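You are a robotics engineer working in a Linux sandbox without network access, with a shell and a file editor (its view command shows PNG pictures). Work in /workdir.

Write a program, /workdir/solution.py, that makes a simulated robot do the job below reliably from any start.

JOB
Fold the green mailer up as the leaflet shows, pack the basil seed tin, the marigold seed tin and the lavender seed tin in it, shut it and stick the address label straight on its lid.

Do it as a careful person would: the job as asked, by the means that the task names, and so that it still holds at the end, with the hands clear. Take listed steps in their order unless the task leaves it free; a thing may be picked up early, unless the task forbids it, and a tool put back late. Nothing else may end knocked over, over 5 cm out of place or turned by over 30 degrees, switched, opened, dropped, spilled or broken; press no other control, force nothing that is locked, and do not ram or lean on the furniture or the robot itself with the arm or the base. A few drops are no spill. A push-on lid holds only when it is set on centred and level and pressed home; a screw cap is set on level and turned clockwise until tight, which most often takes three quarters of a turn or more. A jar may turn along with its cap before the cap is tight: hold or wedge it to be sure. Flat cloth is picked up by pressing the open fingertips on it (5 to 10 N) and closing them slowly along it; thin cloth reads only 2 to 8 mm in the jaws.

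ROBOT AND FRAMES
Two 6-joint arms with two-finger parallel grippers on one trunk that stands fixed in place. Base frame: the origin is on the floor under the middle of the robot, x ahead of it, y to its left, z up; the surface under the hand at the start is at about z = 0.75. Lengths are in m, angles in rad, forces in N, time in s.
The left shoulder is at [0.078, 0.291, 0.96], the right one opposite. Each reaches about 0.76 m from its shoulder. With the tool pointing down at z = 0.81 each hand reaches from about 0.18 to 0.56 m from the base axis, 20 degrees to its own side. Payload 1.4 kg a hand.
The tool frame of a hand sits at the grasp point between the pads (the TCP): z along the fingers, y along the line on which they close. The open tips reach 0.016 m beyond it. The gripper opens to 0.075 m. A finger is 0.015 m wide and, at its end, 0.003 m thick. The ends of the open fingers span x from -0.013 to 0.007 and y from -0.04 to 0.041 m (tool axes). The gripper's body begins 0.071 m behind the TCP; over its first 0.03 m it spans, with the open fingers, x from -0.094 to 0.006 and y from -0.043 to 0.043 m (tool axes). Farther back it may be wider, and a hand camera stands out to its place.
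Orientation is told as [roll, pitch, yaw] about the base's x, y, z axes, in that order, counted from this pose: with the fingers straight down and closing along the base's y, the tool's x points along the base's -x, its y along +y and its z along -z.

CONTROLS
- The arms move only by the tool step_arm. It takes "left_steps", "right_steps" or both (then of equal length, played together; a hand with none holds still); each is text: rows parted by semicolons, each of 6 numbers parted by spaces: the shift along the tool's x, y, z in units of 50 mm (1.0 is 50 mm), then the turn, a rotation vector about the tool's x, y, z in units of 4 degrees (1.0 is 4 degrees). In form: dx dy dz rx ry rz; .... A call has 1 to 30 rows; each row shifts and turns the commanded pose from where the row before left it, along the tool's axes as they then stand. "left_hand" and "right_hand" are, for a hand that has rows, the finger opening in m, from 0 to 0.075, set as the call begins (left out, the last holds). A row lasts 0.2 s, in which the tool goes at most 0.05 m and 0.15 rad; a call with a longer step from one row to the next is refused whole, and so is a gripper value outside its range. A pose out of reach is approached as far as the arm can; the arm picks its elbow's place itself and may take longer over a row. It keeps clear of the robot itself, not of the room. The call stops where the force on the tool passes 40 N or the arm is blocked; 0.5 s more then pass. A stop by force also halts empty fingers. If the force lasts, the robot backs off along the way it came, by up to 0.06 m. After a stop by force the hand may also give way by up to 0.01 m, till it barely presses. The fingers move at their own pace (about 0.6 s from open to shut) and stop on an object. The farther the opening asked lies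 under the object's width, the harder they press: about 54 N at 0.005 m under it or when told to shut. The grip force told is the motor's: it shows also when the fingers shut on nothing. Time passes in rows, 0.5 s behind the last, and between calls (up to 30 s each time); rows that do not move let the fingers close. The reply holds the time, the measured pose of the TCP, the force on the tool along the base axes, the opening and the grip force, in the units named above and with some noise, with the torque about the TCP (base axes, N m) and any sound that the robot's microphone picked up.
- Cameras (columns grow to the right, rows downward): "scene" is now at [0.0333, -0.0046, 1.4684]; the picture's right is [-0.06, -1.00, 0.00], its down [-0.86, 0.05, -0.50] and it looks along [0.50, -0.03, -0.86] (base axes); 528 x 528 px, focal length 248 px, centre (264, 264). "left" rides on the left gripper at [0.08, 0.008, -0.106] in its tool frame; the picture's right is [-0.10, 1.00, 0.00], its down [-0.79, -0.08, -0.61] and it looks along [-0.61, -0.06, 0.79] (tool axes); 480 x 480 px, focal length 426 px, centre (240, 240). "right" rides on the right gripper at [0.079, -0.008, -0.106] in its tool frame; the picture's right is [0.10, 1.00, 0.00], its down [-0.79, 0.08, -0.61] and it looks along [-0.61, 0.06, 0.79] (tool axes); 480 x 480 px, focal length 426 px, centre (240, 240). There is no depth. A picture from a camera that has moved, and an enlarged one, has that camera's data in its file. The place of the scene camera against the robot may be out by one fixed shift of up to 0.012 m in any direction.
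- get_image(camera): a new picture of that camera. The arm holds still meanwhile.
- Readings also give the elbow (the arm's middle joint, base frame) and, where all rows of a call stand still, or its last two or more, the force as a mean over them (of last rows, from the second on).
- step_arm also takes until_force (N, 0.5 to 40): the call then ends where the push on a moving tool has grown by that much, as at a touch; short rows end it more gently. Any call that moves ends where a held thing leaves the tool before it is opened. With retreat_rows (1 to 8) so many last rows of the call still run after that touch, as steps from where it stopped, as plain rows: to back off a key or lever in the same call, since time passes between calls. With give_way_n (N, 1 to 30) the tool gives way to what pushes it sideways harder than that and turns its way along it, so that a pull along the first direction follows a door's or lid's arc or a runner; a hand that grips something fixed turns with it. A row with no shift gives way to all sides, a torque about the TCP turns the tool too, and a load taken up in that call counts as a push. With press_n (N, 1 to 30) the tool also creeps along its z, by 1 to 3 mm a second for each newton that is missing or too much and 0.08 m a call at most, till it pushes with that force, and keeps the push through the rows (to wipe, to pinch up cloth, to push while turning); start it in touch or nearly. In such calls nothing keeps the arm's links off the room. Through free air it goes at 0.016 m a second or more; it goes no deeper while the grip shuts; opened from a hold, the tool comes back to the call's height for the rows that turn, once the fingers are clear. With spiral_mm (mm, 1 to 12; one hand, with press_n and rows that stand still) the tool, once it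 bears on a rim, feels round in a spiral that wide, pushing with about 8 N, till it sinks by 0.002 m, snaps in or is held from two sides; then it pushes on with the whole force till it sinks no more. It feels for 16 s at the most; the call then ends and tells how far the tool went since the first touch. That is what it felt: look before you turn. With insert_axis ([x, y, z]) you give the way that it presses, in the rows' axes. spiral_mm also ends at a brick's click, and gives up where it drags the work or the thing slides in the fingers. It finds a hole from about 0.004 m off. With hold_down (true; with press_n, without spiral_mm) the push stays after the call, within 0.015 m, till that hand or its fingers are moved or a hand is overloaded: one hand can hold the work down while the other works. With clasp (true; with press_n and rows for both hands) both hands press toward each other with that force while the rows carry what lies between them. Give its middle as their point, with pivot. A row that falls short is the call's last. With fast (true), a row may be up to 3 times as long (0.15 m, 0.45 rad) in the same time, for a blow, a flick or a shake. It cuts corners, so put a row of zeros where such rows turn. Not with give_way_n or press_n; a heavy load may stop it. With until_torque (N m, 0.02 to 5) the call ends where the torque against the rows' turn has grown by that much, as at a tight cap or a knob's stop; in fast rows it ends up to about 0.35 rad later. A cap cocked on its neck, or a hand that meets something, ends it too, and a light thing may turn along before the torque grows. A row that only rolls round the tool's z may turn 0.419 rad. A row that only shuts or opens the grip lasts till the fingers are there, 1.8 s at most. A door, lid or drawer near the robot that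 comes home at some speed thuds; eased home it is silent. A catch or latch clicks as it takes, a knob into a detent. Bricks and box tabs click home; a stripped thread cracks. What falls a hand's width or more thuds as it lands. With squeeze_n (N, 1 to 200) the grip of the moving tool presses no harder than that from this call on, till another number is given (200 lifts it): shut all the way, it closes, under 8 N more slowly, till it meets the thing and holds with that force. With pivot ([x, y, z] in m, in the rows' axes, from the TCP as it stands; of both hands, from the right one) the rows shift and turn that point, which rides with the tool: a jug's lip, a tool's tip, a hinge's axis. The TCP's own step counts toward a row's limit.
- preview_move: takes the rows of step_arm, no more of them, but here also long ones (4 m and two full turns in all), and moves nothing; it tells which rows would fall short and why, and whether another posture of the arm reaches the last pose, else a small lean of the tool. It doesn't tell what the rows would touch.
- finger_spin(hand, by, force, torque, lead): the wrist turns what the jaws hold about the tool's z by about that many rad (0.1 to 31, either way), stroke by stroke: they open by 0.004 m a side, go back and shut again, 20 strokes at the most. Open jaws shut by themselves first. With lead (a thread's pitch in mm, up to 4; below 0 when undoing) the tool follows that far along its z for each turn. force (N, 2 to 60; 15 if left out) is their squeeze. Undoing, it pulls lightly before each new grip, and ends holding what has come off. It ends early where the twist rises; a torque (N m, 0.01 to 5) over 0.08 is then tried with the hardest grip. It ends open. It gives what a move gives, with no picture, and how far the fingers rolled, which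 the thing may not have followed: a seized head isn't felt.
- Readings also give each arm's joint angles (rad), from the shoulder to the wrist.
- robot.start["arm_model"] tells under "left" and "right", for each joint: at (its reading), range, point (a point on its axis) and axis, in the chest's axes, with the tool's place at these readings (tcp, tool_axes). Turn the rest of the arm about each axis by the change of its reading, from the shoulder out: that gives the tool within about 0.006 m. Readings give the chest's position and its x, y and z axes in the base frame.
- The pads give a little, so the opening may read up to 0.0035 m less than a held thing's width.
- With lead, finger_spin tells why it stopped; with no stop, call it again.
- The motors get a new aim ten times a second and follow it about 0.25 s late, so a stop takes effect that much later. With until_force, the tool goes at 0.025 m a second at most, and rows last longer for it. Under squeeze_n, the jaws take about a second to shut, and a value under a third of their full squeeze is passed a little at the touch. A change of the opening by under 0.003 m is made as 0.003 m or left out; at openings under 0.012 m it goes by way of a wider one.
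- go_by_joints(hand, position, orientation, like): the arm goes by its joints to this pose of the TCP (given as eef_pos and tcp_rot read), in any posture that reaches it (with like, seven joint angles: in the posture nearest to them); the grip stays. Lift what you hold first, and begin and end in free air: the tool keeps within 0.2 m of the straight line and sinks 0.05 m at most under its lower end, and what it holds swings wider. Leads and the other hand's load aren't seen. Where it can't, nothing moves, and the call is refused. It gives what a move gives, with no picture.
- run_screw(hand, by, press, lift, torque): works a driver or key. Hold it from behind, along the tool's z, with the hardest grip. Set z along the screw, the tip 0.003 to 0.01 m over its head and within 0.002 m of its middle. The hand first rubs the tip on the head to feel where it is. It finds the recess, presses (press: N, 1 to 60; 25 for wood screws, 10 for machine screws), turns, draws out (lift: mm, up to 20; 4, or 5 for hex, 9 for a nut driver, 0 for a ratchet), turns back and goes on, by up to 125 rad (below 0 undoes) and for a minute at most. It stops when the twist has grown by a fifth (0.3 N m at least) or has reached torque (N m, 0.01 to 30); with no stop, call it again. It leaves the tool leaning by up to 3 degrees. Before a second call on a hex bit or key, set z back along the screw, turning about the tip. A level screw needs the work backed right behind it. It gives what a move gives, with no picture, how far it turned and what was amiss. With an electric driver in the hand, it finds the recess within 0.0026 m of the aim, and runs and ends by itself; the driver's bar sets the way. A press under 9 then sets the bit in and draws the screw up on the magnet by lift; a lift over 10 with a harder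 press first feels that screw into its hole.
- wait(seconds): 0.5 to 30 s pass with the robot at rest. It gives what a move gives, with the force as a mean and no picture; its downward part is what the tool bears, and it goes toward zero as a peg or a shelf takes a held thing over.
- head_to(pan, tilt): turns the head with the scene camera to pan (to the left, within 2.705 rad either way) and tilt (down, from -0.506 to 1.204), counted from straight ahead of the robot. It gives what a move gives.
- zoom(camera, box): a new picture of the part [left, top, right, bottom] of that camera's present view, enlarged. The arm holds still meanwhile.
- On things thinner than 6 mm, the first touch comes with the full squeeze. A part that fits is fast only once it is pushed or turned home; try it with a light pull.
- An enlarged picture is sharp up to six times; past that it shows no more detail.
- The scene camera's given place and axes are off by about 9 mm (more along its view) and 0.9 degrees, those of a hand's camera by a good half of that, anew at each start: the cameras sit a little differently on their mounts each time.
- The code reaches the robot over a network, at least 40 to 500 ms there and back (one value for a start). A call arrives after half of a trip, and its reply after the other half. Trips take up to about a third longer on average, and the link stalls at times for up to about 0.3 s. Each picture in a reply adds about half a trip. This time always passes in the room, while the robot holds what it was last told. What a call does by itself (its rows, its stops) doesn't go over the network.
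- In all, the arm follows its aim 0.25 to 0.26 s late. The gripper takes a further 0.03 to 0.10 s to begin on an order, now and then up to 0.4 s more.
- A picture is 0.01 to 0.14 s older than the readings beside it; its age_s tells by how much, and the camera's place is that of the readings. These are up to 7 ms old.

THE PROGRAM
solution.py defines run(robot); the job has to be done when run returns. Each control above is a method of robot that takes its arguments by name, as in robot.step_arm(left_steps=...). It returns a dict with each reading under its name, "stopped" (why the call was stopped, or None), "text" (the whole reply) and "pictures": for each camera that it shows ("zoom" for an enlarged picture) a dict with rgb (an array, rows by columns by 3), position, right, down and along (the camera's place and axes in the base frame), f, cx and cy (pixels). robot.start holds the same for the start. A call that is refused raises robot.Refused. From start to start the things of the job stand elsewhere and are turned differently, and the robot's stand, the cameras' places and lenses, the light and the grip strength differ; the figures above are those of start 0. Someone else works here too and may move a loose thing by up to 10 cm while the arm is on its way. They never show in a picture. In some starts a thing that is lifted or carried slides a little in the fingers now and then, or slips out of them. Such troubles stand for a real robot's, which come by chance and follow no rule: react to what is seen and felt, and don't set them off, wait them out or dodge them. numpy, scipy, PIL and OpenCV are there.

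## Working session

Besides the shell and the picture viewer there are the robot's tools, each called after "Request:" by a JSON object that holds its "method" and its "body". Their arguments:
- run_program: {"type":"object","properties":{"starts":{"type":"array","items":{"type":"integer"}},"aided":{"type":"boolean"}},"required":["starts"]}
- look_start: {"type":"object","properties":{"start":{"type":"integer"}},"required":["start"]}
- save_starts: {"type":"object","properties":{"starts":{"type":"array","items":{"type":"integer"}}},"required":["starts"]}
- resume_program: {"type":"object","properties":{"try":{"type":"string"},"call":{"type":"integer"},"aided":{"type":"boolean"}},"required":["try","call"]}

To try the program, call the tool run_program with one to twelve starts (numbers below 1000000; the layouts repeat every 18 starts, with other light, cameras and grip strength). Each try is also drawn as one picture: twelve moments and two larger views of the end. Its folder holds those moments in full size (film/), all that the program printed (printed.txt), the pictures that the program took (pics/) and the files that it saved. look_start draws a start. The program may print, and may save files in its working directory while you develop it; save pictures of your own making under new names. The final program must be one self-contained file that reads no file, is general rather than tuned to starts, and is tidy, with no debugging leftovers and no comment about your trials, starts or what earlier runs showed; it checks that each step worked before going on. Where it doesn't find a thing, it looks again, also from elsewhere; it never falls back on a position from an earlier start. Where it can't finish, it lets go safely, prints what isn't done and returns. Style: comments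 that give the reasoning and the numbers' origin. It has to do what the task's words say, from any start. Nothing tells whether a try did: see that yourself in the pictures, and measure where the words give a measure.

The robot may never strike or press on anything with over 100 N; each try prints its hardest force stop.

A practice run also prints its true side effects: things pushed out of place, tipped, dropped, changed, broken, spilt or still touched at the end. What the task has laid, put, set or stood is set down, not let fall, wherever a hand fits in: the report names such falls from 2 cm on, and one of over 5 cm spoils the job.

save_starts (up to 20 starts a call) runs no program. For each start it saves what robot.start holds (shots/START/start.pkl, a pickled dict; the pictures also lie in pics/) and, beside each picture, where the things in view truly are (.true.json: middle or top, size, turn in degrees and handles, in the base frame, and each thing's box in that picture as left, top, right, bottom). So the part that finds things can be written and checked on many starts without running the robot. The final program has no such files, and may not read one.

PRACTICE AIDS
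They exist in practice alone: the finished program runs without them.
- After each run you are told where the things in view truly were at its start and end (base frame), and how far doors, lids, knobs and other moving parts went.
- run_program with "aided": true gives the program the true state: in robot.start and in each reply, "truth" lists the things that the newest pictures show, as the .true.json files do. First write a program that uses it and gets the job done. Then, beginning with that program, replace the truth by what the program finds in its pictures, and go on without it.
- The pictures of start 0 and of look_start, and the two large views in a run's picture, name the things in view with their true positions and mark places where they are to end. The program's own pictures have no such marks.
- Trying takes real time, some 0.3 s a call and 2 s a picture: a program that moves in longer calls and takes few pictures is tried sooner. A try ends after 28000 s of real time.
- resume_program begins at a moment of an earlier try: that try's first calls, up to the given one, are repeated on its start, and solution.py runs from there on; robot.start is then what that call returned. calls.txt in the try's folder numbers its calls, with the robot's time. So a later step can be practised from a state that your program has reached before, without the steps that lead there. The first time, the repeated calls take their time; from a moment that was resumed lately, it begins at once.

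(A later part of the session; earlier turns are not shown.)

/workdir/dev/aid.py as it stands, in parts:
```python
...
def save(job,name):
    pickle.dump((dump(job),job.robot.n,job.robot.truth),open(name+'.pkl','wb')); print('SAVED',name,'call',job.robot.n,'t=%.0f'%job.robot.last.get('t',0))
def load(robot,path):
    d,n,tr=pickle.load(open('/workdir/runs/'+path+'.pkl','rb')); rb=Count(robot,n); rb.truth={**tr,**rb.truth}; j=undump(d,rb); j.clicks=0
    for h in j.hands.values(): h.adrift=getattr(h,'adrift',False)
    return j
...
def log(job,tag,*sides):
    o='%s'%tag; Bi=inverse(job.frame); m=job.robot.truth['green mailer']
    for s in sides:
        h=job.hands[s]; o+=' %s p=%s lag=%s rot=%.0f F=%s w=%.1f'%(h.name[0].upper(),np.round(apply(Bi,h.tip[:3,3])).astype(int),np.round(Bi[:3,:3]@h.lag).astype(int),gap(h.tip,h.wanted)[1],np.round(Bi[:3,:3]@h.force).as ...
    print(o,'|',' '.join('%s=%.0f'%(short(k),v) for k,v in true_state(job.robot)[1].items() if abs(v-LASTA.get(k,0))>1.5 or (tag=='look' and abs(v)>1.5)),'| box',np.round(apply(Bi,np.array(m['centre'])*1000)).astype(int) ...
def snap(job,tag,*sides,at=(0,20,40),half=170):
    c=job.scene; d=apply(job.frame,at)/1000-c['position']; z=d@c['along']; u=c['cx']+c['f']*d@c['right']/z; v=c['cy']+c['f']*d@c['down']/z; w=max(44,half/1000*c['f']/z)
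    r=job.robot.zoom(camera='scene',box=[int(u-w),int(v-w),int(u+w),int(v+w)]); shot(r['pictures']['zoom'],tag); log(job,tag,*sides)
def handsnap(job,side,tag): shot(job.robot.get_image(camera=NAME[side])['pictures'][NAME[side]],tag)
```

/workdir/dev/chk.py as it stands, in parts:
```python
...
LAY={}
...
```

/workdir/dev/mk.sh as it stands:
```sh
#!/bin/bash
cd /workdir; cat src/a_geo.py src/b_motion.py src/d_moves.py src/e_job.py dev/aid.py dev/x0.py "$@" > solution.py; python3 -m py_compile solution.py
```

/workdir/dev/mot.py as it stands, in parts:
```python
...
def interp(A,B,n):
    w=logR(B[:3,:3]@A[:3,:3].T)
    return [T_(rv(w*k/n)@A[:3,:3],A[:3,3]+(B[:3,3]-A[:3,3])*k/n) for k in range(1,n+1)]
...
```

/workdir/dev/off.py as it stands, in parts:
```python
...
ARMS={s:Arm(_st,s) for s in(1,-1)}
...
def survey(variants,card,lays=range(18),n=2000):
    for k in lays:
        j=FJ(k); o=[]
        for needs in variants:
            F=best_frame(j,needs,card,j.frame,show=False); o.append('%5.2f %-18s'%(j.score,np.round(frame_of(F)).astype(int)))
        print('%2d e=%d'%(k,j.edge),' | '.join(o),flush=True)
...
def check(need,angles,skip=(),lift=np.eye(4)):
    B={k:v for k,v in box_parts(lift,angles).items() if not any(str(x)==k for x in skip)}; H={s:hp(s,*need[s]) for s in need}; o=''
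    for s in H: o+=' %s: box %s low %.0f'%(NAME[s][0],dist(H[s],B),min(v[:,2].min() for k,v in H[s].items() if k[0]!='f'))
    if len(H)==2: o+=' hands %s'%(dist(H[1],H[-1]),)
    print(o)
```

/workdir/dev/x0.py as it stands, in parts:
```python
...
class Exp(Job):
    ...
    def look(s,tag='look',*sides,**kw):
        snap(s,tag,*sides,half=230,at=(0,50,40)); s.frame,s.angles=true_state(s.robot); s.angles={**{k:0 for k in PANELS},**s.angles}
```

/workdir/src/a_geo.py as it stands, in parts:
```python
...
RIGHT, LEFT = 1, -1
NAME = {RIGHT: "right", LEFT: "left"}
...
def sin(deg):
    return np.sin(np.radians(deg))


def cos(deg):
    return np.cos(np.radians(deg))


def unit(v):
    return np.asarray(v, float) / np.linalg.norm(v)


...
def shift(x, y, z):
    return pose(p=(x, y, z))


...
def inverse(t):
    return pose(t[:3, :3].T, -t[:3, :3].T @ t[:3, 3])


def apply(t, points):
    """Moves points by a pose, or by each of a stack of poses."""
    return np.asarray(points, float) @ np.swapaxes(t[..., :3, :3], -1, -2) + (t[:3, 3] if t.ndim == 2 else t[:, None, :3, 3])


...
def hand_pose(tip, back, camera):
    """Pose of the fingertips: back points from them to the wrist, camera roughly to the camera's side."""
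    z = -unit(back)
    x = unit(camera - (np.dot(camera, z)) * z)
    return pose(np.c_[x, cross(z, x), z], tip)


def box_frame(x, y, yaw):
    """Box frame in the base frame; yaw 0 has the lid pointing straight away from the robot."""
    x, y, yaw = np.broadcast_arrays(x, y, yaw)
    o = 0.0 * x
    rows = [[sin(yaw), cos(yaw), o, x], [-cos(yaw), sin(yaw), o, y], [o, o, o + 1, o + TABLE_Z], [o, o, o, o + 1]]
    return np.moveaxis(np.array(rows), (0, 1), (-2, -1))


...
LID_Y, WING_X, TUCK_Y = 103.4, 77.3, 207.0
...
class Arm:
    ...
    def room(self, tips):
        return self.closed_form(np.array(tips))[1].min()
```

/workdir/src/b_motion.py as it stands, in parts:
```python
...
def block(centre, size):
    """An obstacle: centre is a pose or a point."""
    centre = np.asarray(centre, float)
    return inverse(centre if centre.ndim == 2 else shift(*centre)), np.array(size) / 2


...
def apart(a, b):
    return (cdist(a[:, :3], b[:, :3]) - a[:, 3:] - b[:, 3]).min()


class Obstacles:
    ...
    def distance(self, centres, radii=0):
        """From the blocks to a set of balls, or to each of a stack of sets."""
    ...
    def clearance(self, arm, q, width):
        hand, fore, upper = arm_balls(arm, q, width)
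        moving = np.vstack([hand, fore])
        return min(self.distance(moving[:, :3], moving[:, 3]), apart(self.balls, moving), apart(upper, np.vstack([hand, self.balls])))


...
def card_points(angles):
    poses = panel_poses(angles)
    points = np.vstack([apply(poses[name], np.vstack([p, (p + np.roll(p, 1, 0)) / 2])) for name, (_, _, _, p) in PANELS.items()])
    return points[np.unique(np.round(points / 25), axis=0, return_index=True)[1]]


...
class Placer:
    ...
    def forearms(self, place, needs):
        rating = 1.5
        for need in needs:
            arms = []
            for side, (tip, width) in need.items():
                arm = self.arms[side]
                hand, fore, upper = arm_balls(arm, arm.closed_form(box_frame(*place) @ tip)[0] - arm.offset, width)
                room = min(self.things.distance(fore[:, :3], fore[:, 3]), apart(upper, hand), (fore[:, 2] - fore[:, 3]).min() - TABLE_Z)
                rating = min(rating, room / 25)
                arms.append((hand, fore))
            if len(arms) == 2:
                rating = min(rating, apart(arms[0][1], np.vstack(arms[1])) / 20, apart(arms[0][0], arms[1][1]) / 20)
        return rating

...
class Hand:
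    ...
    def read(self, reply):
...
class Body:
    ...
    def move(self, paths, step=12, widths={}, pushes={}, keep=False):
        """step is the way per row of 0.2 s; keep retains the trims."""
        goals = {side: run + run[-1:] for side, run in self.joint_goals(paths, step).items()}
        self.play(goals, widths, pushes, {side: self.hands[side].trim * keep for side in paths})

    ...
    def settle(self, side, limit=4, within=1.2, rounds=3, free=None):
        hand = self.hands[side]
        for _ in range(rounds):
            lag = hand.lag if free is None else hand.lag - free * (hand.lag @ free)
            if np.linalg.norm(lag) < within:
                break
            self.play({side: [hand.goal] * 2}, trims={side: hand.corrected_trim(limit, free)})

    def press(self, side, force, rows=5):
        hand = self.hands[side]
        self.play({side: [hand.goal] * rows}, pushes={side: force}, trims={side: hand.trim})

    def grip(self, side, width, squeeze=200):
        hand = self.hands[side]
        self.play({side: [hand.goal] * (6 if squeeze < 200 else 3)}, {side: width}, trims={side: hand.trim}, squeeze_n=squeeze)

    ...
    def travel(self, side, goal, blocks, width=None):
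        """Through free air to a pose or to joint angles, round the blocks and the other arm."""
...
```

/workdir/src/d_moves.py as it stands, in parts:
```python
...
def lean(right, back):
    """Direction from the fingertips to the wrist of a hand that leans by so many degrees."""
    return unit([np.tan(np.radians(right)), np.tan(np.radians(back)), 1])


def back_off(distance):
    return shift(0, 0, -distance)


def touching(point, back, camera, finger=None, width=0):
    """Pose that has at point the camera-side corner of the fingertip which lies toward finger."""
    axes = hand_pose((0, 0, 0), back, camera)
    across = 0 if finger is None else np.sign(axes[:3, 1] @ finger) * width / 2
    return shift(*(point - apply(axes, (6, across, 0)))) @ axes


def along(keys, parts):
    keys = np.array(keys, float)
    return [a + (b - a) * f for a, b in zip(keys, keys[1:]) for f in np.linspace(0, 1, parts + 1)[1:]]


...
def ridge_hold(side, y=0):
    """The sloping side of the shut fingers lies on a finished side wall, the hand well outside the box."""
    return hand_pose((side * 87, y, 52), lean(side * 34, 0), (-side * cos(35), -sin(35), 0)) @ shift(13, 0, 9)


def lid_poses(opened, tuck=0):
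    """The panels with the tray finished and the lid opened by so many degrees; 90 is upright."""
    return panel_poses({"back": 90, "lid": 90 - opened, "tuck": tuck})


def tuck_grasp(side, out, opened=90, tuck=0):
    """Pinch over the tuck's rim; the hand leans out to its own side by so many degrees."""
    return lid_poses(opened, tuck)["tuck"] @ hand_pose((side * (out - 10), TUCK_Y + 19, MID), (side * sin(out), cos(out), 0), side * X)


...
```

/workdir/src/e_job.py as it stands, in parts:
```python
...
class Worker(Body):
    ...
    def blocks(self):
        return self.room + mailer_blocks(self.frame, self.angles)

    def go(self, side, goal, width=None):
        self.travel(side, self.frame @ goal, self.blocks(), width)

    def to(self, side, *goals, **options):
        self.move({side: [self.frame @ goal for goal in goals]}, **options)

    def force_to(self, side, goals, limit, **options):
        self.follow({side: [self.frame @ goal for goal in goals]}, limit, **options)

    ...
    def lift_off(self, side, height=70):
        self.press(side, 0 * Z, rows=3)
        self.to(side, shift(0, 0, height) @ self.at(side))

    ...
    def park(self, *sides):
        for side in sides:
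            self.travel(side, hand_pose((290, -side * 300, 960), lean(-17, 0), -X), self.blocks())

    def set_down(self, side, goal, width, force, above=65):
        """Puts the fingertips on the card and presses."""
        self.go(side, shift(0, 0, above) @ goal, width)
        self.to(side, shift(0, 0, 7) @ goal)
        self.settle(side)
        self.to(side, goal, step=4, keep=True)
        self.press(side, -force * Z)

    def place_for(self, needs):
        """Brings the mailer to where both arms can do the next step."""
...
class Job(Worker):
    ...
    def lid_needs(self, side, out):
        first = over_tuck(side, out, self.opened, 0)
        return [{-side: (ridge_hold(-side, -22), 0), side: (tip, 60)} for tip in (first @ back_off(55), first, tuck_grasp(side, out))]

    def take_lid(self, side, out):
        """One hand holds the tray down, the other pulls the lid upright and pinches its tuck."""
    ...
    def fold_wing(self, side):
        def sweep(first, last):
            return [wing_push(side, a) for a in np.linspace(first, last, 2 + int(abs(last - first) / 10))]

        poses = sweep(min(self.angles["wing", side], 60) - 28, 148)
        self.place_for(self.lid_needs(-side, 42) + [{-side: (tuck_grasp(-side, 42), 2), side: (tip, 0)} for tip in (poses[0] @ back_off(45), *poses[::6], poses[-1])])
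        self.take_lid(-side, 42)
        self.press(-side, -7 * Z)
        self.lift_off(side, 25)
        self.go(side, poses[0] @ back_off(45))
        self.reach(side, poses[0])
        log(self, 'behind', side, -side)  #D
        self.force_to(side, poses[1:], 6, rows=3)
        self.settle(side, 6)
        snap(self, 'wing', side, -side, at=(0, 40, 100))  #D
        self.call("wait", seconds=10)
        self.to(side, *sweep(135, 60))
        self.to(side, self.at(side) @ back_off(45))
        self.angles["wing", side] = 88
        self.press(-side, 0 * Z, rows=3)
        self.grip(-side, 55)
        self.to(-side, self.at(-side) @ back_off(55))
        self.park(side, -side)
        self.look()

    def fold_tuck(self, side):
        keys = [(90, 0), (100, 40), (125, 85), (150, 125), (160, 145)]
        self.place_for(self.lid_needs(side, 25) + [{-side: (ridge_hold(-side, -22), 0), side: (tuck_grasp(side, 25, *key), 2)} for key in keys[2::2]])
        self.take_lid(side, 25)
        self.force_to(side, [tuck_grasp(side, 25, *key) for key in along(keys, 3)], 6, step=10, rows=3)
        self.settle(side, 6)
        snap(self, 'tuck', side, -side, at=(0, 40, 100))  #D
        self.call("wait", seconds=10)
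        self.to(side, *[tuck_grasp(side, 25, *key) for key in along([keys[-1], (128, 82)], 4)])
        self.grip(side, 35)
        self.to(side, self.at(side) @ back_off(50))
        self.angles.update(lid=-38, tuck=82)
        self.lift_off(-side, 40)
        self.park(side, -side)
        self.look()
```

```bash
cd /workdir && python3 - <<'E'
s=open('src/b_motion.py').read()
s=s.replace('''                rating = min(rating, room / 25)
''','''                tray = Obstacles([block(box_frame(*place) @ shift(0, 0, 25), (174, 108, 52))])
                rating = min(rating, room / 25, apart(hand[-3:], fore[3:]) / 15, tray.distance(fore[:, :3], fore[:, 3]) / 15)
''')
s=s.replace('''        return min(self.distance(moving[:, :3], moving[:, 3]), apart(self.balls, moving), apart(upper, np.vstack([hand, self.balls])))''',
'''        return min(self.distance(moving[:, :3], moving[:, 3]), apart(self.balls, moving),
                   apart(upper, np.vstack([hand, self.balls])), apart(hand[-3:], fore[3:]) + 12)''')
open('src/b_motion.py','w').write(s)
s=open('src/e_job.py').read()
s=s.replace("keys = [(90, 0), (100, 40), (125, 85), (150, 125), (160, 145)]","keys = [(90, 0), (105, 40), (135, 85), (160, 122), (174, 144)]")
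s=s.replace("self.lid_needs(side, 25)","self.lid_needs(side, 20)").replace("tuck_grasp(side, 25,","tuck_grasp(side, 20,").replace("self.take_lid(side, 25)","self.take_lid(side, 20)")
s=s.replace("60) - 28, 148)","60) - 28, 155)").replace("along([keys[-1], (128, 82)], 4)","along([keys[-1], (135, 82)], 4)").replace("lid=-38, tuck=82","lid=-45, tuck=82")
open('src/e_job.py','w').write(s)
E
cat > dev/y1.py <<'E'
def run(robot):
    j=load(robot,'060_start3/w2')
    j.fold_tuck(RIGHT)
    for s,T in((LEFT,hand_pose((470,238,870),lean(0,0)-.45*X,-X)),(RIGHT,hand_pose((440,-420,880),lean(0,0)-.7*X,-X))):
        j.travel(s,T,j.blocks(),75); handsnap(j,s,'h')
        c=j.robot.get_image(camera=NAME[s])['pictures'][NAME[s]]; cv2.imwrite('hand%d.png'%s,c['rgb'][...,::-1])
    j.park(LEFT,RIGHT)
    save(j,'s6')
    for n,p in(('tray',(514,238,780)),('label',(540,-420,820))): snap(j,n,at=apply(inverse(j.frame),p),half=110)
E
dev/mk.sh dev/y1.py; (python3 dev/plan.py 3 4 8 > /tmp/a.txt &  python3 dev/plan.py 9 12 17 > /tmp/b.txt; wait); cat /tmp/a.txt /tmp/b.txt
```

```text
     fro      bac      earRf    earRb    earLf    earLb    sidR     sidL     winL     winR     tucR     
 3    1.1*     1.5*     1.5*     1.5*     1.5*     1.2      1.5*     1.5*     1.4*     1.4*     1.5*     309.0
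 4    0.3*     0.9*     0.5*     0.7      1.2*     1.5*     1.5*     0.8*     1.5*     1.3*     1.4*     209.0
 8    0.9*     1.5*     1.5*     1.5*     1.5*     1.5*     1.5*     1.5*     0.9*     0.9*     1.2*     359
     fro      bac      earRf    earRb    earLf    earLb    sidR     sidL     winL     winR     tucR     
 9    0.3*     1.0*    NO0.1     1.1*     1.0*     1.3*     1.0*     1.2*     1.5*     0.8      0.9      158.0
12    1.0*     1.5*     1.3*     1.5*     1.4*     1.5*     1.1      1.2*     1.4*     1.4*     1.5*     309.0
17    0.7*     1.4*     0.9*     1.2*     1.0*     1.5*     1.1      0.4*     0.9*     0.8*     1.1*     359.0
```

Request:
{"method": "resume_program", "body": {"try": "060_start3", "call": 724, "aided": true}}

```text
start 3: the program ran to its end; ended at 1385 s after 57 calls; force stops 0; side effects: none; picture: runs/061_start3/film.png
truly, at the start (base frame, m): green mailer middle [0.461, -0.066, 0.751], turned -93.0 degrees; basil seed tin middle [0.474, 0.274, 0.782], turned -87.0 degrees; green mailer inside top [0.465, -0.066, 0.752], turned -93.0 degrees; marigold seed tin middle [0.478, 0.198, 0.782], turned -87.0 degrees; lavender seed tin middle [0.55, 0.278, 0.782], turned -87.0 degrees; address label middle [0.524, -0.42, 0.825], turned -90.0 degrees; label feeder middle [0.56, -0.42, 0.787], turned -90.0 degrees; green mailer right inner wall middle [0.453, -0.231, 0.751], turned to 0.0 degrees (shut 90.0, open 0.0); green mailer right front ear middle [0.379, -0.168, 0.751], turned to -0.0 degrees (shut 90.0, open 0.0); green mailer right wall top middle [0.454, -0.204, 0.751], turned to 0.0 degrees (shut 90.0, open 0.0); seed tin tray middle [0.514, 0.238, 0.765], turned -87.0 degrees; green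 mailer right outer wall middle [0.455, -0.177, 0.751], turned to -0.0 degrees (shut 90.0, open 0.0); tomato seed tin middle [0.554, 0.202, 0.782], turned -87.0 degrees; green mailer right back ear middle [0.532, -0.176, 0.751], turned to 0.0 degrees (shut 90.0, open 0.0)
truly, at the end (base frame, m): green mailer middle [0.375, -0.057, 0.751], turned -124.0 degrees; basil seed tin middle [0.474, 0.274, 0.782], turned -87.0 degrees; green mailer inside top [0.379, -0.059, 0.752], turned -124.0 degrees; marigold seed tin middle [0.478, 0.198, 0.782], turned -87.0 degrees; lavender seed tin middle [0.55, 0.278, 0.782], turned -87.0 degrees; address label middle [0.524, -0.42, 0.825], turned -90.0 degrees; green mailer right lid wing middle [0.38, -0.156, 0.858], turned to 86.3 degrees (shut 90.0, open 0.0); green mailer right wall top middle [0.328, -0.126, 0.801], turned to 94.3 degrees (shut 90.0, open 0.0); green mailer tuck flap middle [0.444, -0.104, 0.914], turned to 62.5 degrees (shut 90.0, open 0.0); green mailer right outer wall middle [0.327, -0.128, 0.776], turned to 89.5 degrees (shut 90.0, open 0.0); green mailer lid middle [0.438, -0.099, 0.849], turned to -24.1 degrees (shut 90.0, open 0.0); seed tin tray middle [0.514, 0.238, 0.765], turned -87.0 degrees; green mailer back wall middle [0.42, -0.087, 0.776], turned to 89.7 degrees (shut 90.0, open 0.0); tomato seed tin middle [0.554, 0.202, 0.782], turned -87.0 degrees; green mailer front wall middle [0.331, -0.027, 0.776], turned to 89.6 degrees (shut 90.0, open 0.0); green mailer left lid wing middle [0.466, -0.03, 0.858], turned to 101.2 degrees (shut 90.0, open 0.0)
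truly, parts that move: green mailer right inner wall turns from 90 (shut) to 0 (open) degrees: 0 at the start, 0 to 92.2 on the way, 85.3 at the end; green mailer right front ear turns from 90 (shut) to 0 (open) degrees: -0 at the start, -0 to 89.5 on the way, 89.5 at the end; green mailer right wall top turns from 90 (shut) to 0 (open) degrees: 0 at the start, 0 to 95.2 on the way, 94.3 at the end; green mailer right outer wall turns from 90 (shut) to 0 (open) degrees: -0 at the start, -0 to 90.5 on the way, 89.5 at the end; green mailer right back ear turns from 90 (shut) to 0 (open) degrees: 0 at the start, 0 to 0 on the way, 0 at the end; green mailer right lid wing turns from 90 (shut) to 0 (open) degrees: 0.7 at the start, 0.7 to 145.5 on the way, 86.3 at the end; green mailer tuck flap turns from 90 (shut) to 0 (open) degrees: 5.4 at the start, -0.4 to 115.7 on the way, 62.5 at the end; green mailer lid turns from 90 (shut) to 0 (open) degrees: -14.7 at the start, -61.6 to -0.2 on the way, -24.1 at the end
place [385. -17.  -1.] -0.23 [357 -39 -38] 1.49
pinched R p=[-33 -54  23] lag=[-2  0  3] rot=1 F=[-2  1  0] w=1.1 | Ri=85 Rfe=90 Rt=94 Ro=90 Rbe=90 Lfe=90 Li=85 Lt=95 Lo=90 Lbe=90 front=90 back=91 Rw=86 lid=-15 tuck=6 Lw=101 | box [1 1 1] yaw -2 tilt 0
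slid R p=[-36 -54  28] lag=[1 0 2] rot=0 F=[ 2  0 -1] w=1.1 |  | box [-4  1  6] yaw -38 tilt 1
look | Ri=85 Rfe=90 Rt=94 Ro=90 Rbe=90 Lfe=90 Li=85 Lt=95 Lo=90 Lbe=90 front=90 back=91 Rw=86 lid=-16 tuck=6 Lw=101 | box [-4  2  1] yaw -39 tilt 0
place [361. -37. -39.] 1.35 [357 -39 -38] 1.49
lid R p=[ 11  53 171] lag=[-1  0  2] rot=1 F=[-2  0 -1] w=1.1 L p=[-73 -31  50] lag=[-1  0  1] rot=0 F=[-1  0 18] w=0.0 | lid=-0 tuck=-0 | box [-1 -1  1] yaw -39 tilt 0
tuck R p=[  8 143 107] lag=[  2  -3 -36] rot=6 F=[ 9 -5 25] w=6.5 L p=[-73 -31  49] lag=[-1  0  1] rot=1 F=[ 0  2 17] w=0.0 | back=85 lid=-55 tuck=116 | box [-2  2  1] yaw -37 tilt 0
look | Ri=85 Rfe=90 Rt=94 Ro=90 Rbe=90 Lfe=90 Li=84 Lt=96 Lo=90 Lbe=90 front=90 back=90 Rw=86 lid=-24 tuck=62 Lw=101 | box [ 7 23  1] yaw -34 tilt 0
   SAYS 773 taken
   SAYS 774 taken
   SAYS 776 taken
   SAYS 777 taken
SAVED s6 call 779 t=1384
tray |  | box [0 0 1] yaw -34 tilt 0
label |  | box [0 0 1] yaw -34 tilt 0
```

```bash
cd /workdir && python3 -c "
import cv2,numpy as np
im=cv2.imread('runs/061_start3/m0.png'); print(im.shape)
a=cv2.imread('runs/061_start3/hand-1.png');b=cv2.imread('runs/061_start3/hand1.png')
cv2.imwrite('view/a.png',np.vstack([np.hstack([a,b]),cv2.resize(im[400:800,800:1600],(960,480))]))"
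sed -i 's/60) - 28, 155)/60) - 28, 145)/' src/e_job.py
cat > dev/y1.py <<'E'
def run(robot):
    j=load(robot,'057_start3/s5')
    j.fold_wing(LEFT)
    save(j,'w1')
    j.fold_wing(RIGHT)
    save(j,'w2')
    j.fold_tuck(RIGHT)
    save(j,'s6')
E
dev/mk.sh dev/y1.py
```

```text
(800, 1600, 3)
```

View /workdir/view/a.png

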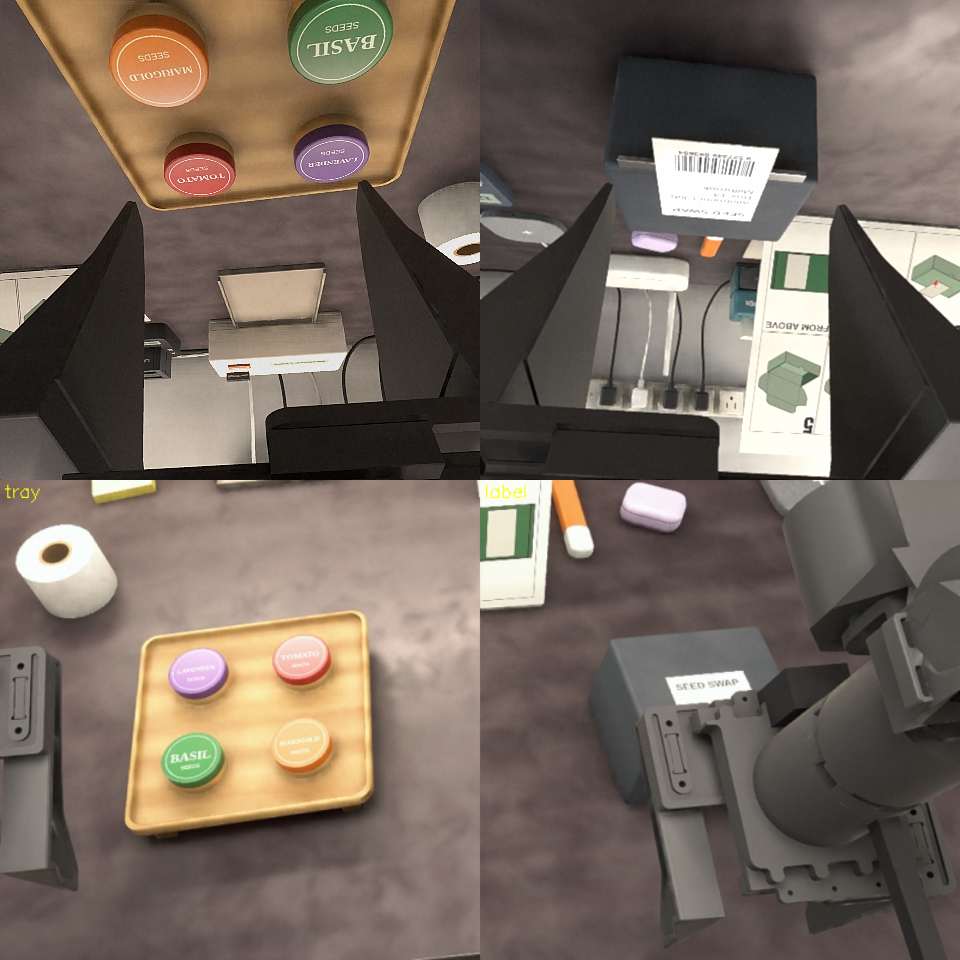

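Request:
{"method": "resume_program", "body": {"try": "057_start3", "call": 613, "aided": true}}

```text
start 3: the program ran to its end; ended at 1368 s after 152 calls; force stops 0; side effects: none; picture: runs/062_start3/film.png
truly, at the start (base frame, m): green mailer middle [0.461, -0.066, 0.751], turned -93.0 degrees; basil seed tin middle [0.474, 0.274, 0.782], turned -87.0 degrees; green mailer inside top [0.465, -0.066, 0.752], turned -93.0 degrees; marigold seed tin middle [0.478, 0.198, 0.782], turned -87.0 degrees; lavender seed tin middle [0.55, 0.278, 0.782], turned -87.0 degrees; address label middle [0.524, -0.42, 0.825], turned -90.0 degrees; label feeder middle [0.56, -0.42, 0.787], turned -90.0 degrees; green mailer right inner wall middle [0.453, -0.231, 0.751], turned to 0.0 degrees (shut 90.0, open 0.0); green mailer right front ear middle [0.379, -0.168, 0.751], turned to -0.0 degrees (shut 90.0, open 0.0); green mailer right wall top middle [0.454, -0.204, 0.751], turned to 0.0 degrees (shut 90.0, open 0.0); seed tin tray middle [0.514, 0.238, 0.765], turned -87.0 degrees; green mailer right outer wall middle [0.455, -0.177, 0.751], turned to -0.0 degrees (shut 90.0, open 0.0); tomato seed tin middle [0.554, 0.202, 0.782], turned -87.0 degrees; green mailer right back ear middle [0.532, -0.176, 0.751], turned to 0.0 degrees (shut 90.0, open 0.0)
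truly, at the end (base frame, m): green mailer middle [0.36, -0.035, 0.751], turned -130.0 degrees; basil seed tin middle [0.474, 0.274, 0.782], turned -87.0 degrees; green mailer inside top [0.363, -0.037, 0.752], turned -130.0 degrees; marigold seed tin middle [0.478, 0.198, 0.782], turned -87.0 degrees; lavender seed tin middle [0.55, 0.278, 0.782], turned -87.0 degrees; address label middle [0.524, -0.42, 0.825], turned -90.0 degrees; green mailer right lid wing middle [0.369, -0.147, 0.852], turned to 82.2 degrees (shut 90.0, open 0.0); green mailer tuck flap middle [0.447, -0.108, 0.891], turned to 83.7 degrees (shut 90.0, open 0.0); green mailer right wall top middle [0.306, -0.099, 0.801], turned to 88.5 degrees (shut 90.0, open 0.0); green mailer right outer wall middle [0.305, -0.101, 0.776], turned to 89.5 degrees (shut 90.0, open 0.0); green mailer lid middle [0.429, -0.093, 0.838], turned to -46.1 degrees (shut 90.0, open 0.0); seed tin tray middle [0.514, 0.238, 0.765], turned -87.0 degrees; green mailer back wall middle [0.401, -0.069, 0.776], turned to 90.5 degrees (shut 90.0, open 0.0); tomato seed tin middle [0.554, 0.202, 0.782], turned -87.0 degrees; green mailer left wall top middle [0.413, 0.03, 0.801], turned to 95.6 degrees (shut 90.0, open 0.0); green mailer left lid wing middle [0.47, -0.025, 0.852], turned to 88.4 degrees (shut 90.0, open 0.0)
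truly, parts that move: green mailer right inner wall turns from 90 (shut) to 0 (open) degrees: 0 at the start, 0 to 92.3 on the way, 90.8 at the end; green mailer right front ear turns from 90 (shut) to 0 (open) degrees: -0 at the start, -0 to 89.5 on the way, 89.5 at the end; green mailer right wall top turns from 90 (shut) to 0 (open) degrees: 0 at the start, 0 to 89.7 on the way, 88.5 at the end; green mailer right outer wall turns from 90 (shut) to 0 (open) degrees: -0 at the start, -0 to 90.5 on the way, 89.5 at the end; green mailer right back ear turns from 90 (shut) to 0 (open) degrees: 0 at the start, 0 to 0 on the way, 0 at the end; green mailer right lid wing turns from 90 (shut) to 0 (open) degrees: 0.7 at the start, 0.7 to 140.6 on the way, 82.2 at the end; green mailer lid turns from 90 (shut) to 0 (open) degrees: -43.5 at the start, -83.3 to -0.7 on the way, -46.1 at the end; green mailer tuck flap turns from 90 (shut) to 0 (open) degrees: 4.9 at the start, -0.9 to 142.9 on the way, 83.7 at the end
 L p=[-96  70 112] lag=[-2  0 -1] rot=0 F=[ 0 -1  1] w=0.0 R p=[ 33  55 172] lag=[-1 -2  1] rot=1 F=[ 0  0 12] w=1.1 |  | box [0 0 1] yaw -8 tilt 0
wing L p=[-57  32 111] lag=[-1  0  0] rot=0 F=[-2 -2  0] w=0.0 R p=[ 33  52 172] lag=[-1  1  1] rot=0 F=[ 1  1 13] w=1.1 | tuck=1 Lw=148 | box [ 0 -1  1] yaw -8 tilt 0
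look | Ri=92 Rfe=89 Rt=87 Ro=90 Rbe=90 Lfe=90 Li=85 Lt=95 Lo=90 Lbe=90 front=90 back=91 lid=-16 tuck=6 Lw=89 | box [  0 -11   1] yaw -9 tilt 0
SAVED w1 call 665 t=1180
place [370. -89.  -9.] 0.38 [385 -17   0] 1.37
pinched R p=[-35 -54  26] lag=[0 0 0] rot=0 F=[-3  2  0] w=1.4 |  | box [1 1 1] yaw -9 tilt 0
slid R p=[-34 -55  29] lag=[-1  1  1] rot=0 F=[ 2 -1  0] w=1.4 |  | box [4 2 4] yaw 0 tilt 0
look | Ri=92 Rfe=89 Rt=87 Ro=90 Rbe=90 Lfe=90 Li=85 Lt=95 Lo=90 Lbe=90 front=90 back=91 lid=-16 tuck=6 Lw=88 | box [5 1 1] yaw 0 tilt 0
place [386. -22.   0.] 1.32 [385 -17   0] 1.37
lid L p=[-33  54 174] lag=[ 1 -1 -1] rot=0 F=[ 0 -3  0] w=1.1 R p=[ 75 -30  48] lag=[-1 -1  2] rot=1 F=[-1  1 17] w=0.0 | Rt=90 lid=-4 tuck=3 | box [0 0 1] yaw 0 tilt 0
behind R p=[ 99  68 107] lag=[-1  2  4] rot=1 F=[ 1 -1  0] w=0.0 L p=[-34  55 171] lag=[ 2 -2  2] rot=0 F=[ 1  1 10] w=1.1 | lid=-7 tuck=5 | box [0 0 1] yaw 0 tilt 0
wing R p=[ 56  32 112] lag=[ 1  0 -1] rot=1 F=[ 1 -1  0] w=0.0 L p=[-34  54 171] lag=[ 1 -1  2] rot=0 F=[0 1 9] w=1.1 | Rw=139 | box [-1 -1  1] yaw -1 tilt 0
look | Ri=91 Rfe=89 Rt=89 Ro=90 Rbe=90 Lfe=90 Li=85 Lt=95 Lo=90 Lbe=90 front=90 back=91 Rw=82 lid=-16 tuck=6 Lw=88 | box [-1 -2  1] yaw -1 tilt 0
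SAVED w2 call 718 t=1282
place [384. -21.  -1.] -0.18 [357 -39 -38] 1.49
pinched R p=[-32 -53  23] lag=[-2  0  3] rot=1 F=[0 0 0] w=1.1 |  | box [0 1 1] yaw -1 tilt 0
slid R p=[-34 -54  29] lag=[-1  0  1] rot=0 F=[ 1 -1  0] w=1.1 |  | box [-3  0  8] yaw -38 tilt 1
look | Ri=91 Rfe=89 Rt=89 Ro=90 Rbe=90 Lfe=90 Li=85 Lt=95 Lo=90 Lbe=90 front=90 back=91 Rw=82 lid=-17 tuck=6 Lw=88 | box [-5  1  1] yaw -39 tilt 0
place [361. -36. -39.] 1.35 [357 -39 -38] 1.49
lid R p=[ 11  55 172] lag=[-1 -1  2] rot=0 F=[-2  0  0] w=1.1 L p=[-74 -31  49] lag=[0 0 1] rot=1 F=[ 0  1 18] w=0.0 | lid=-1 tuck=0 | box [0 0 1] yaw -39 tilt 0
tuck R p=[ 13 141  70] lag=[-3 -1  1] rot=1 F=[5 3 2] w=1.1 L p=[-74 -31  50] lag=[0 0 1] rot=1 F=[ 0  0 18] w=0.0 | lid=-83 tuck=143 | box [ 0 -1  1] yaw -40 tilt 0
look | Ri=91 Rfe=90 Rt=88 Ro=90 Rbe=90 Lfe=90 Li=85 Lt=96 Lo=90 Lbe=90 front=90 back=90 Rw=82 lid=-46 tuck=84 Lw=88 | box [ 0 -1  1] yaw -40 tilt 0
SAVED s6 call 765 t=1368
```

```bash
cd /workdir && cat >> src/d_moves.py <<'E'


def ridge_grasp(side, opened, width, forward):
    """The back finger is on the lid's outside, 30 from the tuck's crease (or hooks that crease while
    the lid leans back); the front finger is toward the tuck."""
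    lid = lid_poses(opened)["lid"]
    at = apply(lid, (side * 6, TUCK_Y - 30, 0)) if opened < 90 else apply(lid, (side * 6, TUCK_Y, 0)) - np.interp(opened, [90, 130], [30, 20]) * Z
    return touching(at, lean(side * 20, -forward), side * X, Y, width)


def tin_grasp(foot, toward):
    """Pinch on a tin that stands at foot; the hand leans 25 degrees toward its camera's side."""
    return hand_pose(np.add(foot, 6 * Z), Z + np.tan(np.radians(25)) * np.array(toward), np.array(toward))


# The first tin goes to the back, the others in front of it on either side: 7 apart and clear of the wings.
TIN_PLACES = [tin_grasp((0, 20, 2), -Y), tin_grasp((43, -5, 2), -X), tin_grasp((-43, -5, 2), -X)]
E
cat >> src/e_job.py <<'E'

    def pack_tin(self, foot, place):
        hand = self.hands[LEFT]
        toward = unit([*(hand.arm.foot - foot[:2]), 0])
        grasp = tin_grasp(foot, toward)
        self.travel(LEFT, shift(0, 0, 50) @ grasp, self.blocks(), 64)
        self.move({LEFT: shift(0, 0, 20) @ grasp})
        self.settle(LEFT)
        self.move({LEFT: grasp}, step=6, keep=True)
        self.grip(LEFT, 0, squeeze=25)
        log(self, 'tin', LEFT)  #D
        self.move({LEFT: shift(0, 0, 55) @ grasp})
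        self.go(LEFT, shift(0, 0, 80) @ place)
        self.to(LEFT, shift(0, 0, 25) @ place)
        self.settle(LEFT)
        self.to(LEFT, shift(0, 0, -2) @ place, step=5, keep=True)
        log(self, 'down', LEFT)  #D
        self.grip(LEFT, 50)
        self.to(LEFT, shift(0, 0, 75) @ place, keep=True)

    def shut_needs(self, side):
        first = ridge_grasp(side, self.opened + 8, 66, 0)
        held = [first @ back_off(62), first, ridge_grasp(side, 90, 66, 0), ridge_grasp(side, 45, 28, 17)]
        return ([{-side: (ridge_hold(-side, -22), 0), side: (tip, 66)} for tip in held] +
                [{side: (ridge_grasp(side, *key), key[1])} for key in ((19, 28, 36), (0, 60, 0))])

    def shut(self, side):
        def through(*keys):
            for key in keys:
                self.force_to(side, [ridge_grasp(side, *key)], 5, step=5, rows=6, widths={side: key[1]})
                log(self, str(key), side)  #D

        self.place_for(self.shut_needs(side))
        self.set_down(-side, ridge_hold(-side, -22), 0, 14, above=40)
        poses = [ridge_grasp(side, opened, 66, 0) for opened in np.linspace(self.opened + 8, 80, 7)]
        self.go(side, poses[0] @ back_off(62), 66)
        self.to(side, *poses)
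        self.grip(side, 64, squeeze=10)
        through((70, 58, 0), (58, 51, 0), (50, 45, 0), (47, 39, 5), (46, 33, 11), (45, 28, 18))
        snap(self, 'wedge', side, -side, at=(0, 0, 70), half=130)  #D
        self.press(-side, 0 * Z, rows=3)
        self.to(-side, shift(0, 0, 8) @ self.at(-side), shift(0, 0, 8) @ self.at(-side) @ back_off(60))
        through((36, 28, 24), (27, 28, 31), (19, 28, 36))
        snap(self, 'in', side, at=(0, 0, 70), half=130)  #D
        through((19, 34, 34), (18, 42, 18), (15, 52, 6), (8, 60, 0), (0, 60, 0))
        self.clicks = 0
        for force in (10, 20, 28):
            if not self.clicks:
                self.press(side, -force * Z)
                log(self, 'f%d' % force, side)  #D
        self.grip(side, 60)
        self.lift_off(side, 50)
        self.angles.update(lid=90, tuck=90)
        self.park(side, -side)
        self.look()
E
cat > /tmp/t1.py <<'E'
exec(open('/workdir/dev/off.py').read())
A={'front':90,'back':90,'lid':-45,'tuck':84}
for s in(1,-1):
    for k in('front ear','back ear','outer','top','inner','wing'): A[k,s]=90
for T in TIN_PLACES: check({-1:(T,50)},A); check({-1:(shift(0,0,80)@T,50)},A)
for key,th in(((143,66,0),84),((110,66,0),84),((90,66,0),84),((70,58,0),84),((58,51,0),84),((50,45,0),84),((45,28,18),125),((19,28,36),125),((19,34,34),103),((18,42,18),100),((0,60,0),90)):
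    B={**A,'lid':90-min(key[0],135),'tuck':th}; print(key,end='')
    check({1:(ridge_grasp(1,*key),key[1]),**({-1:(ridge_hold(-1,-22),0)} if key[0]>40 else {})},B,skip=['lid']+[(k,-1) for k in('outer','top','inner','front ear','back ear')])
class D(Job):
    def __init__(s): s.angles=A
tn=[{-1:(shift(0,0,z)@T,50)} for T in TIN_PLACES for z in(0,80)]
survey([tn,D().shut_needs(1),D().shut_needs(-1),tn+D().shut_needs(1),tn+D().shut_needs(-1)],card_points(A),lays=[0,3,4,8,9,12,17])
for k in range(18):
    tx,ty=LAY[k]['tray']; a=ARMS[-1]
    print(k,['%.2f'%min(a.room([shift(0,0,z)@tin_grasp(f,unit([*(a.foot-f[:2]),0]))]) for z in(0,55)) for f in [np.array([tx+u,ty+v,774]) for u in(-40,40) for v in(-40,40)]],end='; ')
E
python3 /tmp/t1.py
```

```text
 l: box (1.3, 'f-0', 'floor') low 73
 l: box (33.6, 'f-2', 'tuck') low 153
 l: box (2.5, 'f-0', 'floor') low 73
 l: box (37.3, 'f+0', "('wing', 1)") low 153
 l: box (0.0, 'rail', "('wing', -1)") low 73
 l: box (28.2, 'f+1', "('wing', -1)") low 153
(143, 66, 0) r: box (3.6, 'rail', 'tuck') low 166 l: box (16.7, 'f+0', 'front') low 58 hands (50, None, None)
(110, 66, 0) r: box (0.0, 'f-0', 'tuck') low 196 l: box (16.7, 'f+0', 'front') low 58 hands (50, None, None)
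(90, 66, 0) r: box (0.0, 'f-0', 'tuck') low 198 l: box (16.0, 'rail', "('wing', -1)") low 58 hands (50, None, None)
(70, 58, 0) r: box (0.0, 'f+0', 'tuck') low 194 l: box (11.2, 'rail', "('wing', -1)") low 58 hands (41.3, 'rail', 'cam')
(58, 51, 0) r: box (0.0, 'f+0', 'tuck') low 187 l: box (9.1, 'f-1', "('wing', -1)") low 58 hands (33.9, 'rail', 'cam')
(50, 45, 0) r: box (0.0, 'f+0', 'tuck') low 181 l: box (4.9, 'f-1', "('wing', -1)") low 58 hands (29.9, 'rail', 'cam')
(45, 28, 18) r: box (0.0, 'f+0', 'tuck') low 155 l: box (1.6, 'f-0', "('wing', -1)") low 58 hands (10.9, 'rail', 'cam')
(19, 28, 36) r: box (0.0, 'f+0', 'tuck') low 101
(19, 34, 34) r: box (0.0, 'f+0', 'tuck') low 101
(18, 42, 18) r: box (5.3, 'f+0', 'tuck') low 122
(0, 60, 0) r: box (24.5, 'f+0', 'front') low 125
 0 e=260  1.50 [396 -71 -18]      |  1.50 [396 -71 -18]      |  1.50 [340 -22   8]      |  1.50 [396 -71 -18]      |  1.50 [350 -43  14]     
 3 e=309  1.50 [413 -65  -2]      |  1.50 [391 -71 -16]      |  1.50 [367 -23  16]      |  1.50 [385 -76 -14]      |  1.50 [367 -23  16]     
 4 e=209  1.45 [341 -87  24]      |  1.50 [ 387 -193  -22]   |  1.49 [347 -87  20]      |  0.91 [ 329 -145  -20]   |  1.32 [347 -92  24]     
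 8 e=359  1.50 [471  -1  18]      |  1.50 [407 -18 -24]      |  1.50 [407  15  24]      |  1.50 [407 -18 -24]      |  1.50 [407  15  24]     
 9 e=158  1.50 [346 -97  18]      |  1.47 [352 -82 -24]      |  1.50 [346 -76  18]      |  1.47 [352 -82 -24]      |  1.50 [346 -76  18]     
12 e=309  1.50 [371 -92 -30]      |  1.50 [ 417 -140  -24]   |  1.50 [357 -81  22]      |  1.50 [365 -98 -30]      |  1.50 [357 -81  22]     
17 e=359  1.50 [397 -76 -10]      |  1.50 [ 419 -135  -24]   |  1.50 [407   5  26]      |  0.91 [393 -92 -30]      |  1.50 [407   5  26]     
0 ['0.79', '0.78', '1.09', '1.10']; 1 ['0.75', '0.75', '1.11', '1.11']; 2 ['0.79', '0.78', '1.09', '1.10']; 3 ['1.11', '1.08', '0.89', '0.96']; 4 ['0.81', '0.64', '1.11', '0.97']; 5 ['1.00', '0.85', '1.02', '1.07']; 6 ['1.06', '1.09', '0.97', '0.95']; 7 ['1.00', '0.97', '1.00', '1.01']; 8 ['1.03', '1.02', '0.57', '0.53']; 9 ['0.50', '0.41', '0.82', '0.74']; 10 ['0.74', '0.79', '1.11', '1.10']; 11 ['0.58', '0.67', '0.93', '1.01']; 12 ['1.11', '1.01', '0.94', '1.00']; 13 ['0.77', '0.62', '1.10', '0.96']; 14 ['0.69', '0.58', '1.03', '0.92']; 15 ['0.69', '0.58', '1.03', '0.92']; 16 ['1.09', '1.10', '0.84', '0.94']; 17 ['1.00', '1.05', '0.47', '0.65']; 
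```

```bash
cd /workdir && python3 - <<'E'
s=open('src/d_moves.py').read()
s=s.replace("tin_grasp((-43, -5, 2), -X)]","tin_grasp((-43, -5, 2), (-cos(20), -sin(20), 0))]")
open('src/d_moves.py','w').write(s)
s=open('src/e_job.py').read()
s=s.replace("first = ridge_grasp(side, self.opened + 8, 66, 0)","first = shift(0, 12, 0) @ ridge_grasp(side, self.opened, 66, 0)")
s=s.replace("ridge_grasp(side, 45, 28, 17)]","ridge_grasp(side, 55, 47, -12), ridge_grasp(side, 55, 28, 8)]")
s=s.replace('''np.linspace(self.opened + 8, 80, 7)]
        self.go(side, poses[0] @ back_off(62), 66)
        self.to(side, *poses)''','''np.linspace(self.opened, 80, 7)]
        self.go(side, shift(0, 12, 0) @ poses[0] @ back_off(62), 66)
        self.to(side, shift(0, 12, 0) @ poses[0], *poses)''')
s=s.replace("through((70, 58, 0), (58, 51, 0), (50, 45, 0), (47, 39, 5), (46, 33, 11), (45, 28, 18))","through((70, 60, -6), (60, 54, -12), (55, 47, -12), (55, 41, -5), (55, 35, 2), (55, 28, 8))")
s=s.replace("through((36, 28, 24), (27, 28, 31), (19, 28, 36))","through((45, 28, 17), (36, 28, 24), (27, 28, 31), (19, 28, 36))")
open('src/e_job.py','w').write(s)
E
cat > dev/y1.py <<'E'
def run(robot):
    j=load(robot,'062_start3/s6')
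    j.place_for([{-1:(shift(0,0,z)@T,50)} for T in TIN_PLACES for z in(0,80)]+j.shut_needs(RIGHT))
    for n,T in zip(('basil','marigold','lavender'),TIN_PLACES):
        j.pack_tin(np.array(j.robot.truth[n+' seed tin']['centre'])*1000-8.5*Z,T)
    j.park(LEFT); j.look()
    for n in('basil','marigold','lavender'): print(n,apply(inverse(j.frame),np.array(j.robot.truth[n+' seed tin']['centre'])*1000).round())
    save(j,'s7')
    j.shut(RIGHT)
    save(j,'s8')
E
dev/mk.sh dev/y1.py
```

```text
(no output)
```

Request:
{"method": "resume_program", "body": {"try": "062_start3", "call": 765, "aided": true}}

```text
start 3: the program ran to its end; ended at 1531 s after 83 calls; force stops 0; side effects: sp mailer on the floor; sp lavender on the floor; picture: runs/063_start3/film.png
truly, at the start (base frame, m): green mailer middle [0.461, -0.066, 0.751], turned -93.0 degrees; basil seed tin middle [0.474, 0.274, 0.782], turned -87.0 degrees; green mailer inside top [0.465, -0.066, 0.752], turned -93.0 degrees; marigold seed tin middle [0.478, 0.198, 0.782], turned -87.0 degrees; lavender seed tin middle [0.55, 0.278, 0.782], turned -87.0 degrees; address label middle [0.524, -0.42, 0.825], turned -90.0 degrees; label feeder middle [0.56, -0.42, 0.787], turned -90.0 degrees; green mailer right inner wall middle [0.453, -0.231, 0.751], turned to 0.0 degrees (shut 90.0, open 0.0); green mailer right front ear middle [0.379, -0.168, 0.751], turned to -0.0 degrees (shut 90.0, open 0.0); green mailer right wall top middle [0.454, -0.204, 0.751], turned to 0.0 degrees (shut 90.0, open 0.0); seed tin tray middle [0.514, 0.238, 0.765], turned -87.0 degrees; green mailer right outer wall middle [0.455, -0.177, 0.751], turned to -0.0 degrees (shut 90.0, open 0.0);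 tomato seed tin middle [0.554, 0.202, 0.782], turned -87.0 degrees; green mailer right back ear middle [0.532, -0.176, 0.751], turned to 0.0 degrees (shut 90.0, open 0.0)
truly, at the end (base frame, m): basil seed tin middle [0.399, 0.245, 0.023], turned -85.0 degrees; marigold seed tin middle [0.374, 0.265, 0.023], turned -141.0 degrees; lavender seed tin middle [0.47, 0.078, 0.008], turned 63.0 degrees; address label middle [0.524, -0.42, 0.825], turned -90.0 degrees; seed tin tray middle [0.514, 0.238, 0.765], turned -87.0 degrees; tomato seed tin middle [0.554, 0.202, 0.782], turned -87.0 degrees; label feeder middle [0.56, -0.42, 0.787], turned -90.0 degrees; label roll middle [0.675, 0.4, 0.772], turned 180.0 degrees
truly, parts that move: green mailer right inner wall turns from 90 (shut) to 0 (open) degrees: 0 at the start, 0 to 88.9 on the way, 88.9 at the end; green mailer right front ear turns from 90 (shut) to 0 (open) degrees: -0 at the start, -0 to -0 on the way, -0 at the end; green mailer right wall top turns from 90 (shut) to 0 (open) degrees: 0 at the start, 0 to 95.1 on the way, 90.2 at the end; green mailer right outer wall turns from 90 (shut) to 0 (open) degrees: -0 at the start, -0 to 90.5 on the way, 89.5 at the end; green mailer right back ear turns from 90 (shut) to 0 (open) degrees: 0 at the start, 0 to 0 on the way, 0 at the end; green mailer right lid wing turns from 90 (shut) to 0 (open) degrees: 0.7 at the start, 0.7 to 140.6 on the way, 87.5 at the end; green mailer lid turns from 90 (shut) to 0 (open) degrees: -43.5 at the start, -83.3 to 57.4 on the way, 57.4 at the end; green mailer tuck flap turns from 90 (shut) to 0 (open) degrees: 4.9 at the start, -0.9 to 142.9 on the way, 100.9 at the end
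60, 54, -12) R p=[  3   9 126] lag=[ -3 -18  -3] rot=5 F=[2 3 0] w=54.4 | lid=9 tuck=92 | box [ 1 -2  1] yaw -42 tilt 0
(55, 47, -12) R p=[  3   6 125] lag=[ -2 -17  -6] rot=4 F=[ 2  5 10] w=55.1 | tuck=90 | box [ 1 -2  1] yaw -42 tilt 0
(55, 41, -5) R p=[  2   0 123] lag=[-2 -8 -7] rot=2 F=[1 6 6] w=55.4 | lid=15 | box [ 1 -2  1] yaw -42 tilt 0
(55, 35, 2) R p=[  3  -5 118] lag=[-3 -1 -5] rot=1 F=[1 3 6] w=54.7 | lid=20 | box [ 1 -2  1] yaw -42 tilt 0
(55, 28, 8) R p=[  3  -9 112] lag=[-3  7  0] rot=1 F=[3 1 6] w=54.0 | lid=24 tuck=93 | box [ 1 -2  1] yaw -42 tilt 0
wedge R p=[  3  -9 112] lag=[-3  7  0] rot=1 F=[3 1 6] w=54.0 L p=[-74 -32  49] lag=[0 2 2] rot=1 F=[ 0  0 17] w=0.0 |  | box [ 1 -2  1] yaw -42 tilt 0
(45, 28, 17) R p=[ -7 -18 107] lag=[ 7  6 -5] rot=2 F=[1 2 7] w=49.0 | tuck=104 | box [ -9 -13   1] yaw -41 tilt 0
(36, 28, 24) R p=[ -6 -17  94] lag=[ 7 -2 -3] rot=2 F=[0 3 7] w=45.0 | lid=32 tuck=114 | box [ -9 -14   1] yaw -42 tilt 0
(27, 28, 31) R p=[ -6 -16  90] lag=[  7  -8 -11] rot=3 F=[1 2 8] w=40.3 | tuck=120 | box [ -9 -16   1] yaw -42 tilt 0
(19, 28, 36) R p=[ -2 -26  73] lag=[ 2 -2 -4] rot=2 F=[1 3 7] w=36.0 | Rt=93 lid=33 tuck=122 | box [ -6 -39   1] yaw -44 tilt 0
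in R p=[ -2 -26  73] lag=[ 2 -2 -4] rot=2 F=[1 3 7] w=36.0 | Ri=87 | box [ -6 -39   1] yaw -44 tilt 0
(19, 34, 34) R p=[ -2 -26  73] lag=[ 2 -5 -5] rot=2 F=[-3  1  6] w=36.0 |  | box [ -6 -39   1] yaw -44 tilt 0
(18, 42, 18) R p=[  2 -32  77] lag=[-2 -5 -7] rot=2 F=[-2  0  9] w=42.8 | lid=19 tuck=97 | box [ -3 -49   1] yaw -40 tilt 1
(15, 52, 6) R p=[ -2 -34  82] lag=[  2  -9 -12] rot=3 F=[-1  1 10] w=52.2 | lid=10 | box [ -1 -51   1] yaw -38 tilt 0
(8, 60, 0) R p=[ -3 -35  83] lag=[  3 -14 -18] rot=5 F=[ 4  0 21] w=60.5 | lid=6 tuck=102 | box [ -1 -51   1] yaw -38 tilt 0
(0, 60, 0) R p=[ -3 -36  82] lag=[  4 -14 -28] rot=5 F=[ 5  0 25] w=60.5 | tuck=105 | box [ -1 -51   1] yaw -38 tilt 0
f10 R p=[  1 -35  75] lag=[ -1 -15 -21] rot=5 F=[ 4  0 30] w=60.5 | lid=9 tuck=109 | box [ -1 -51   3] yaw -38 tilt 2
f20 R p=[  2 -14  59] lag=[ -1 -36  -5] rot=9 F=[ 0  4 32] w=60.5 | Ri=84 Rt=95 back=84 Rw=87 lid=53 | box [ -1 -46  30] yaw -38 tilt 34
f28 R p=[  4 -14  56] lag=[ -3 -36  -2] rot=10 F=[ 0  2 39] w=60.1 | Ri=86 Rt=93 Li=86 Lt=93 | box [ -1 -46  30] yaw -38 tilt 33
   SAYS 845 heard: thud, thud
look | Ri=89 Rfe=90 Rt=90 Ro=90 Rbe=90 Lfe=90 Li=89 Lt=90 Lo=90 Lbe=90 front=90 back=86 Rw=88 lid=57 tuck=101 Lw=88 | box [-109 -214 -686] yaw 8 tilt 102
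SAVED s8 call 848 t=1531
```

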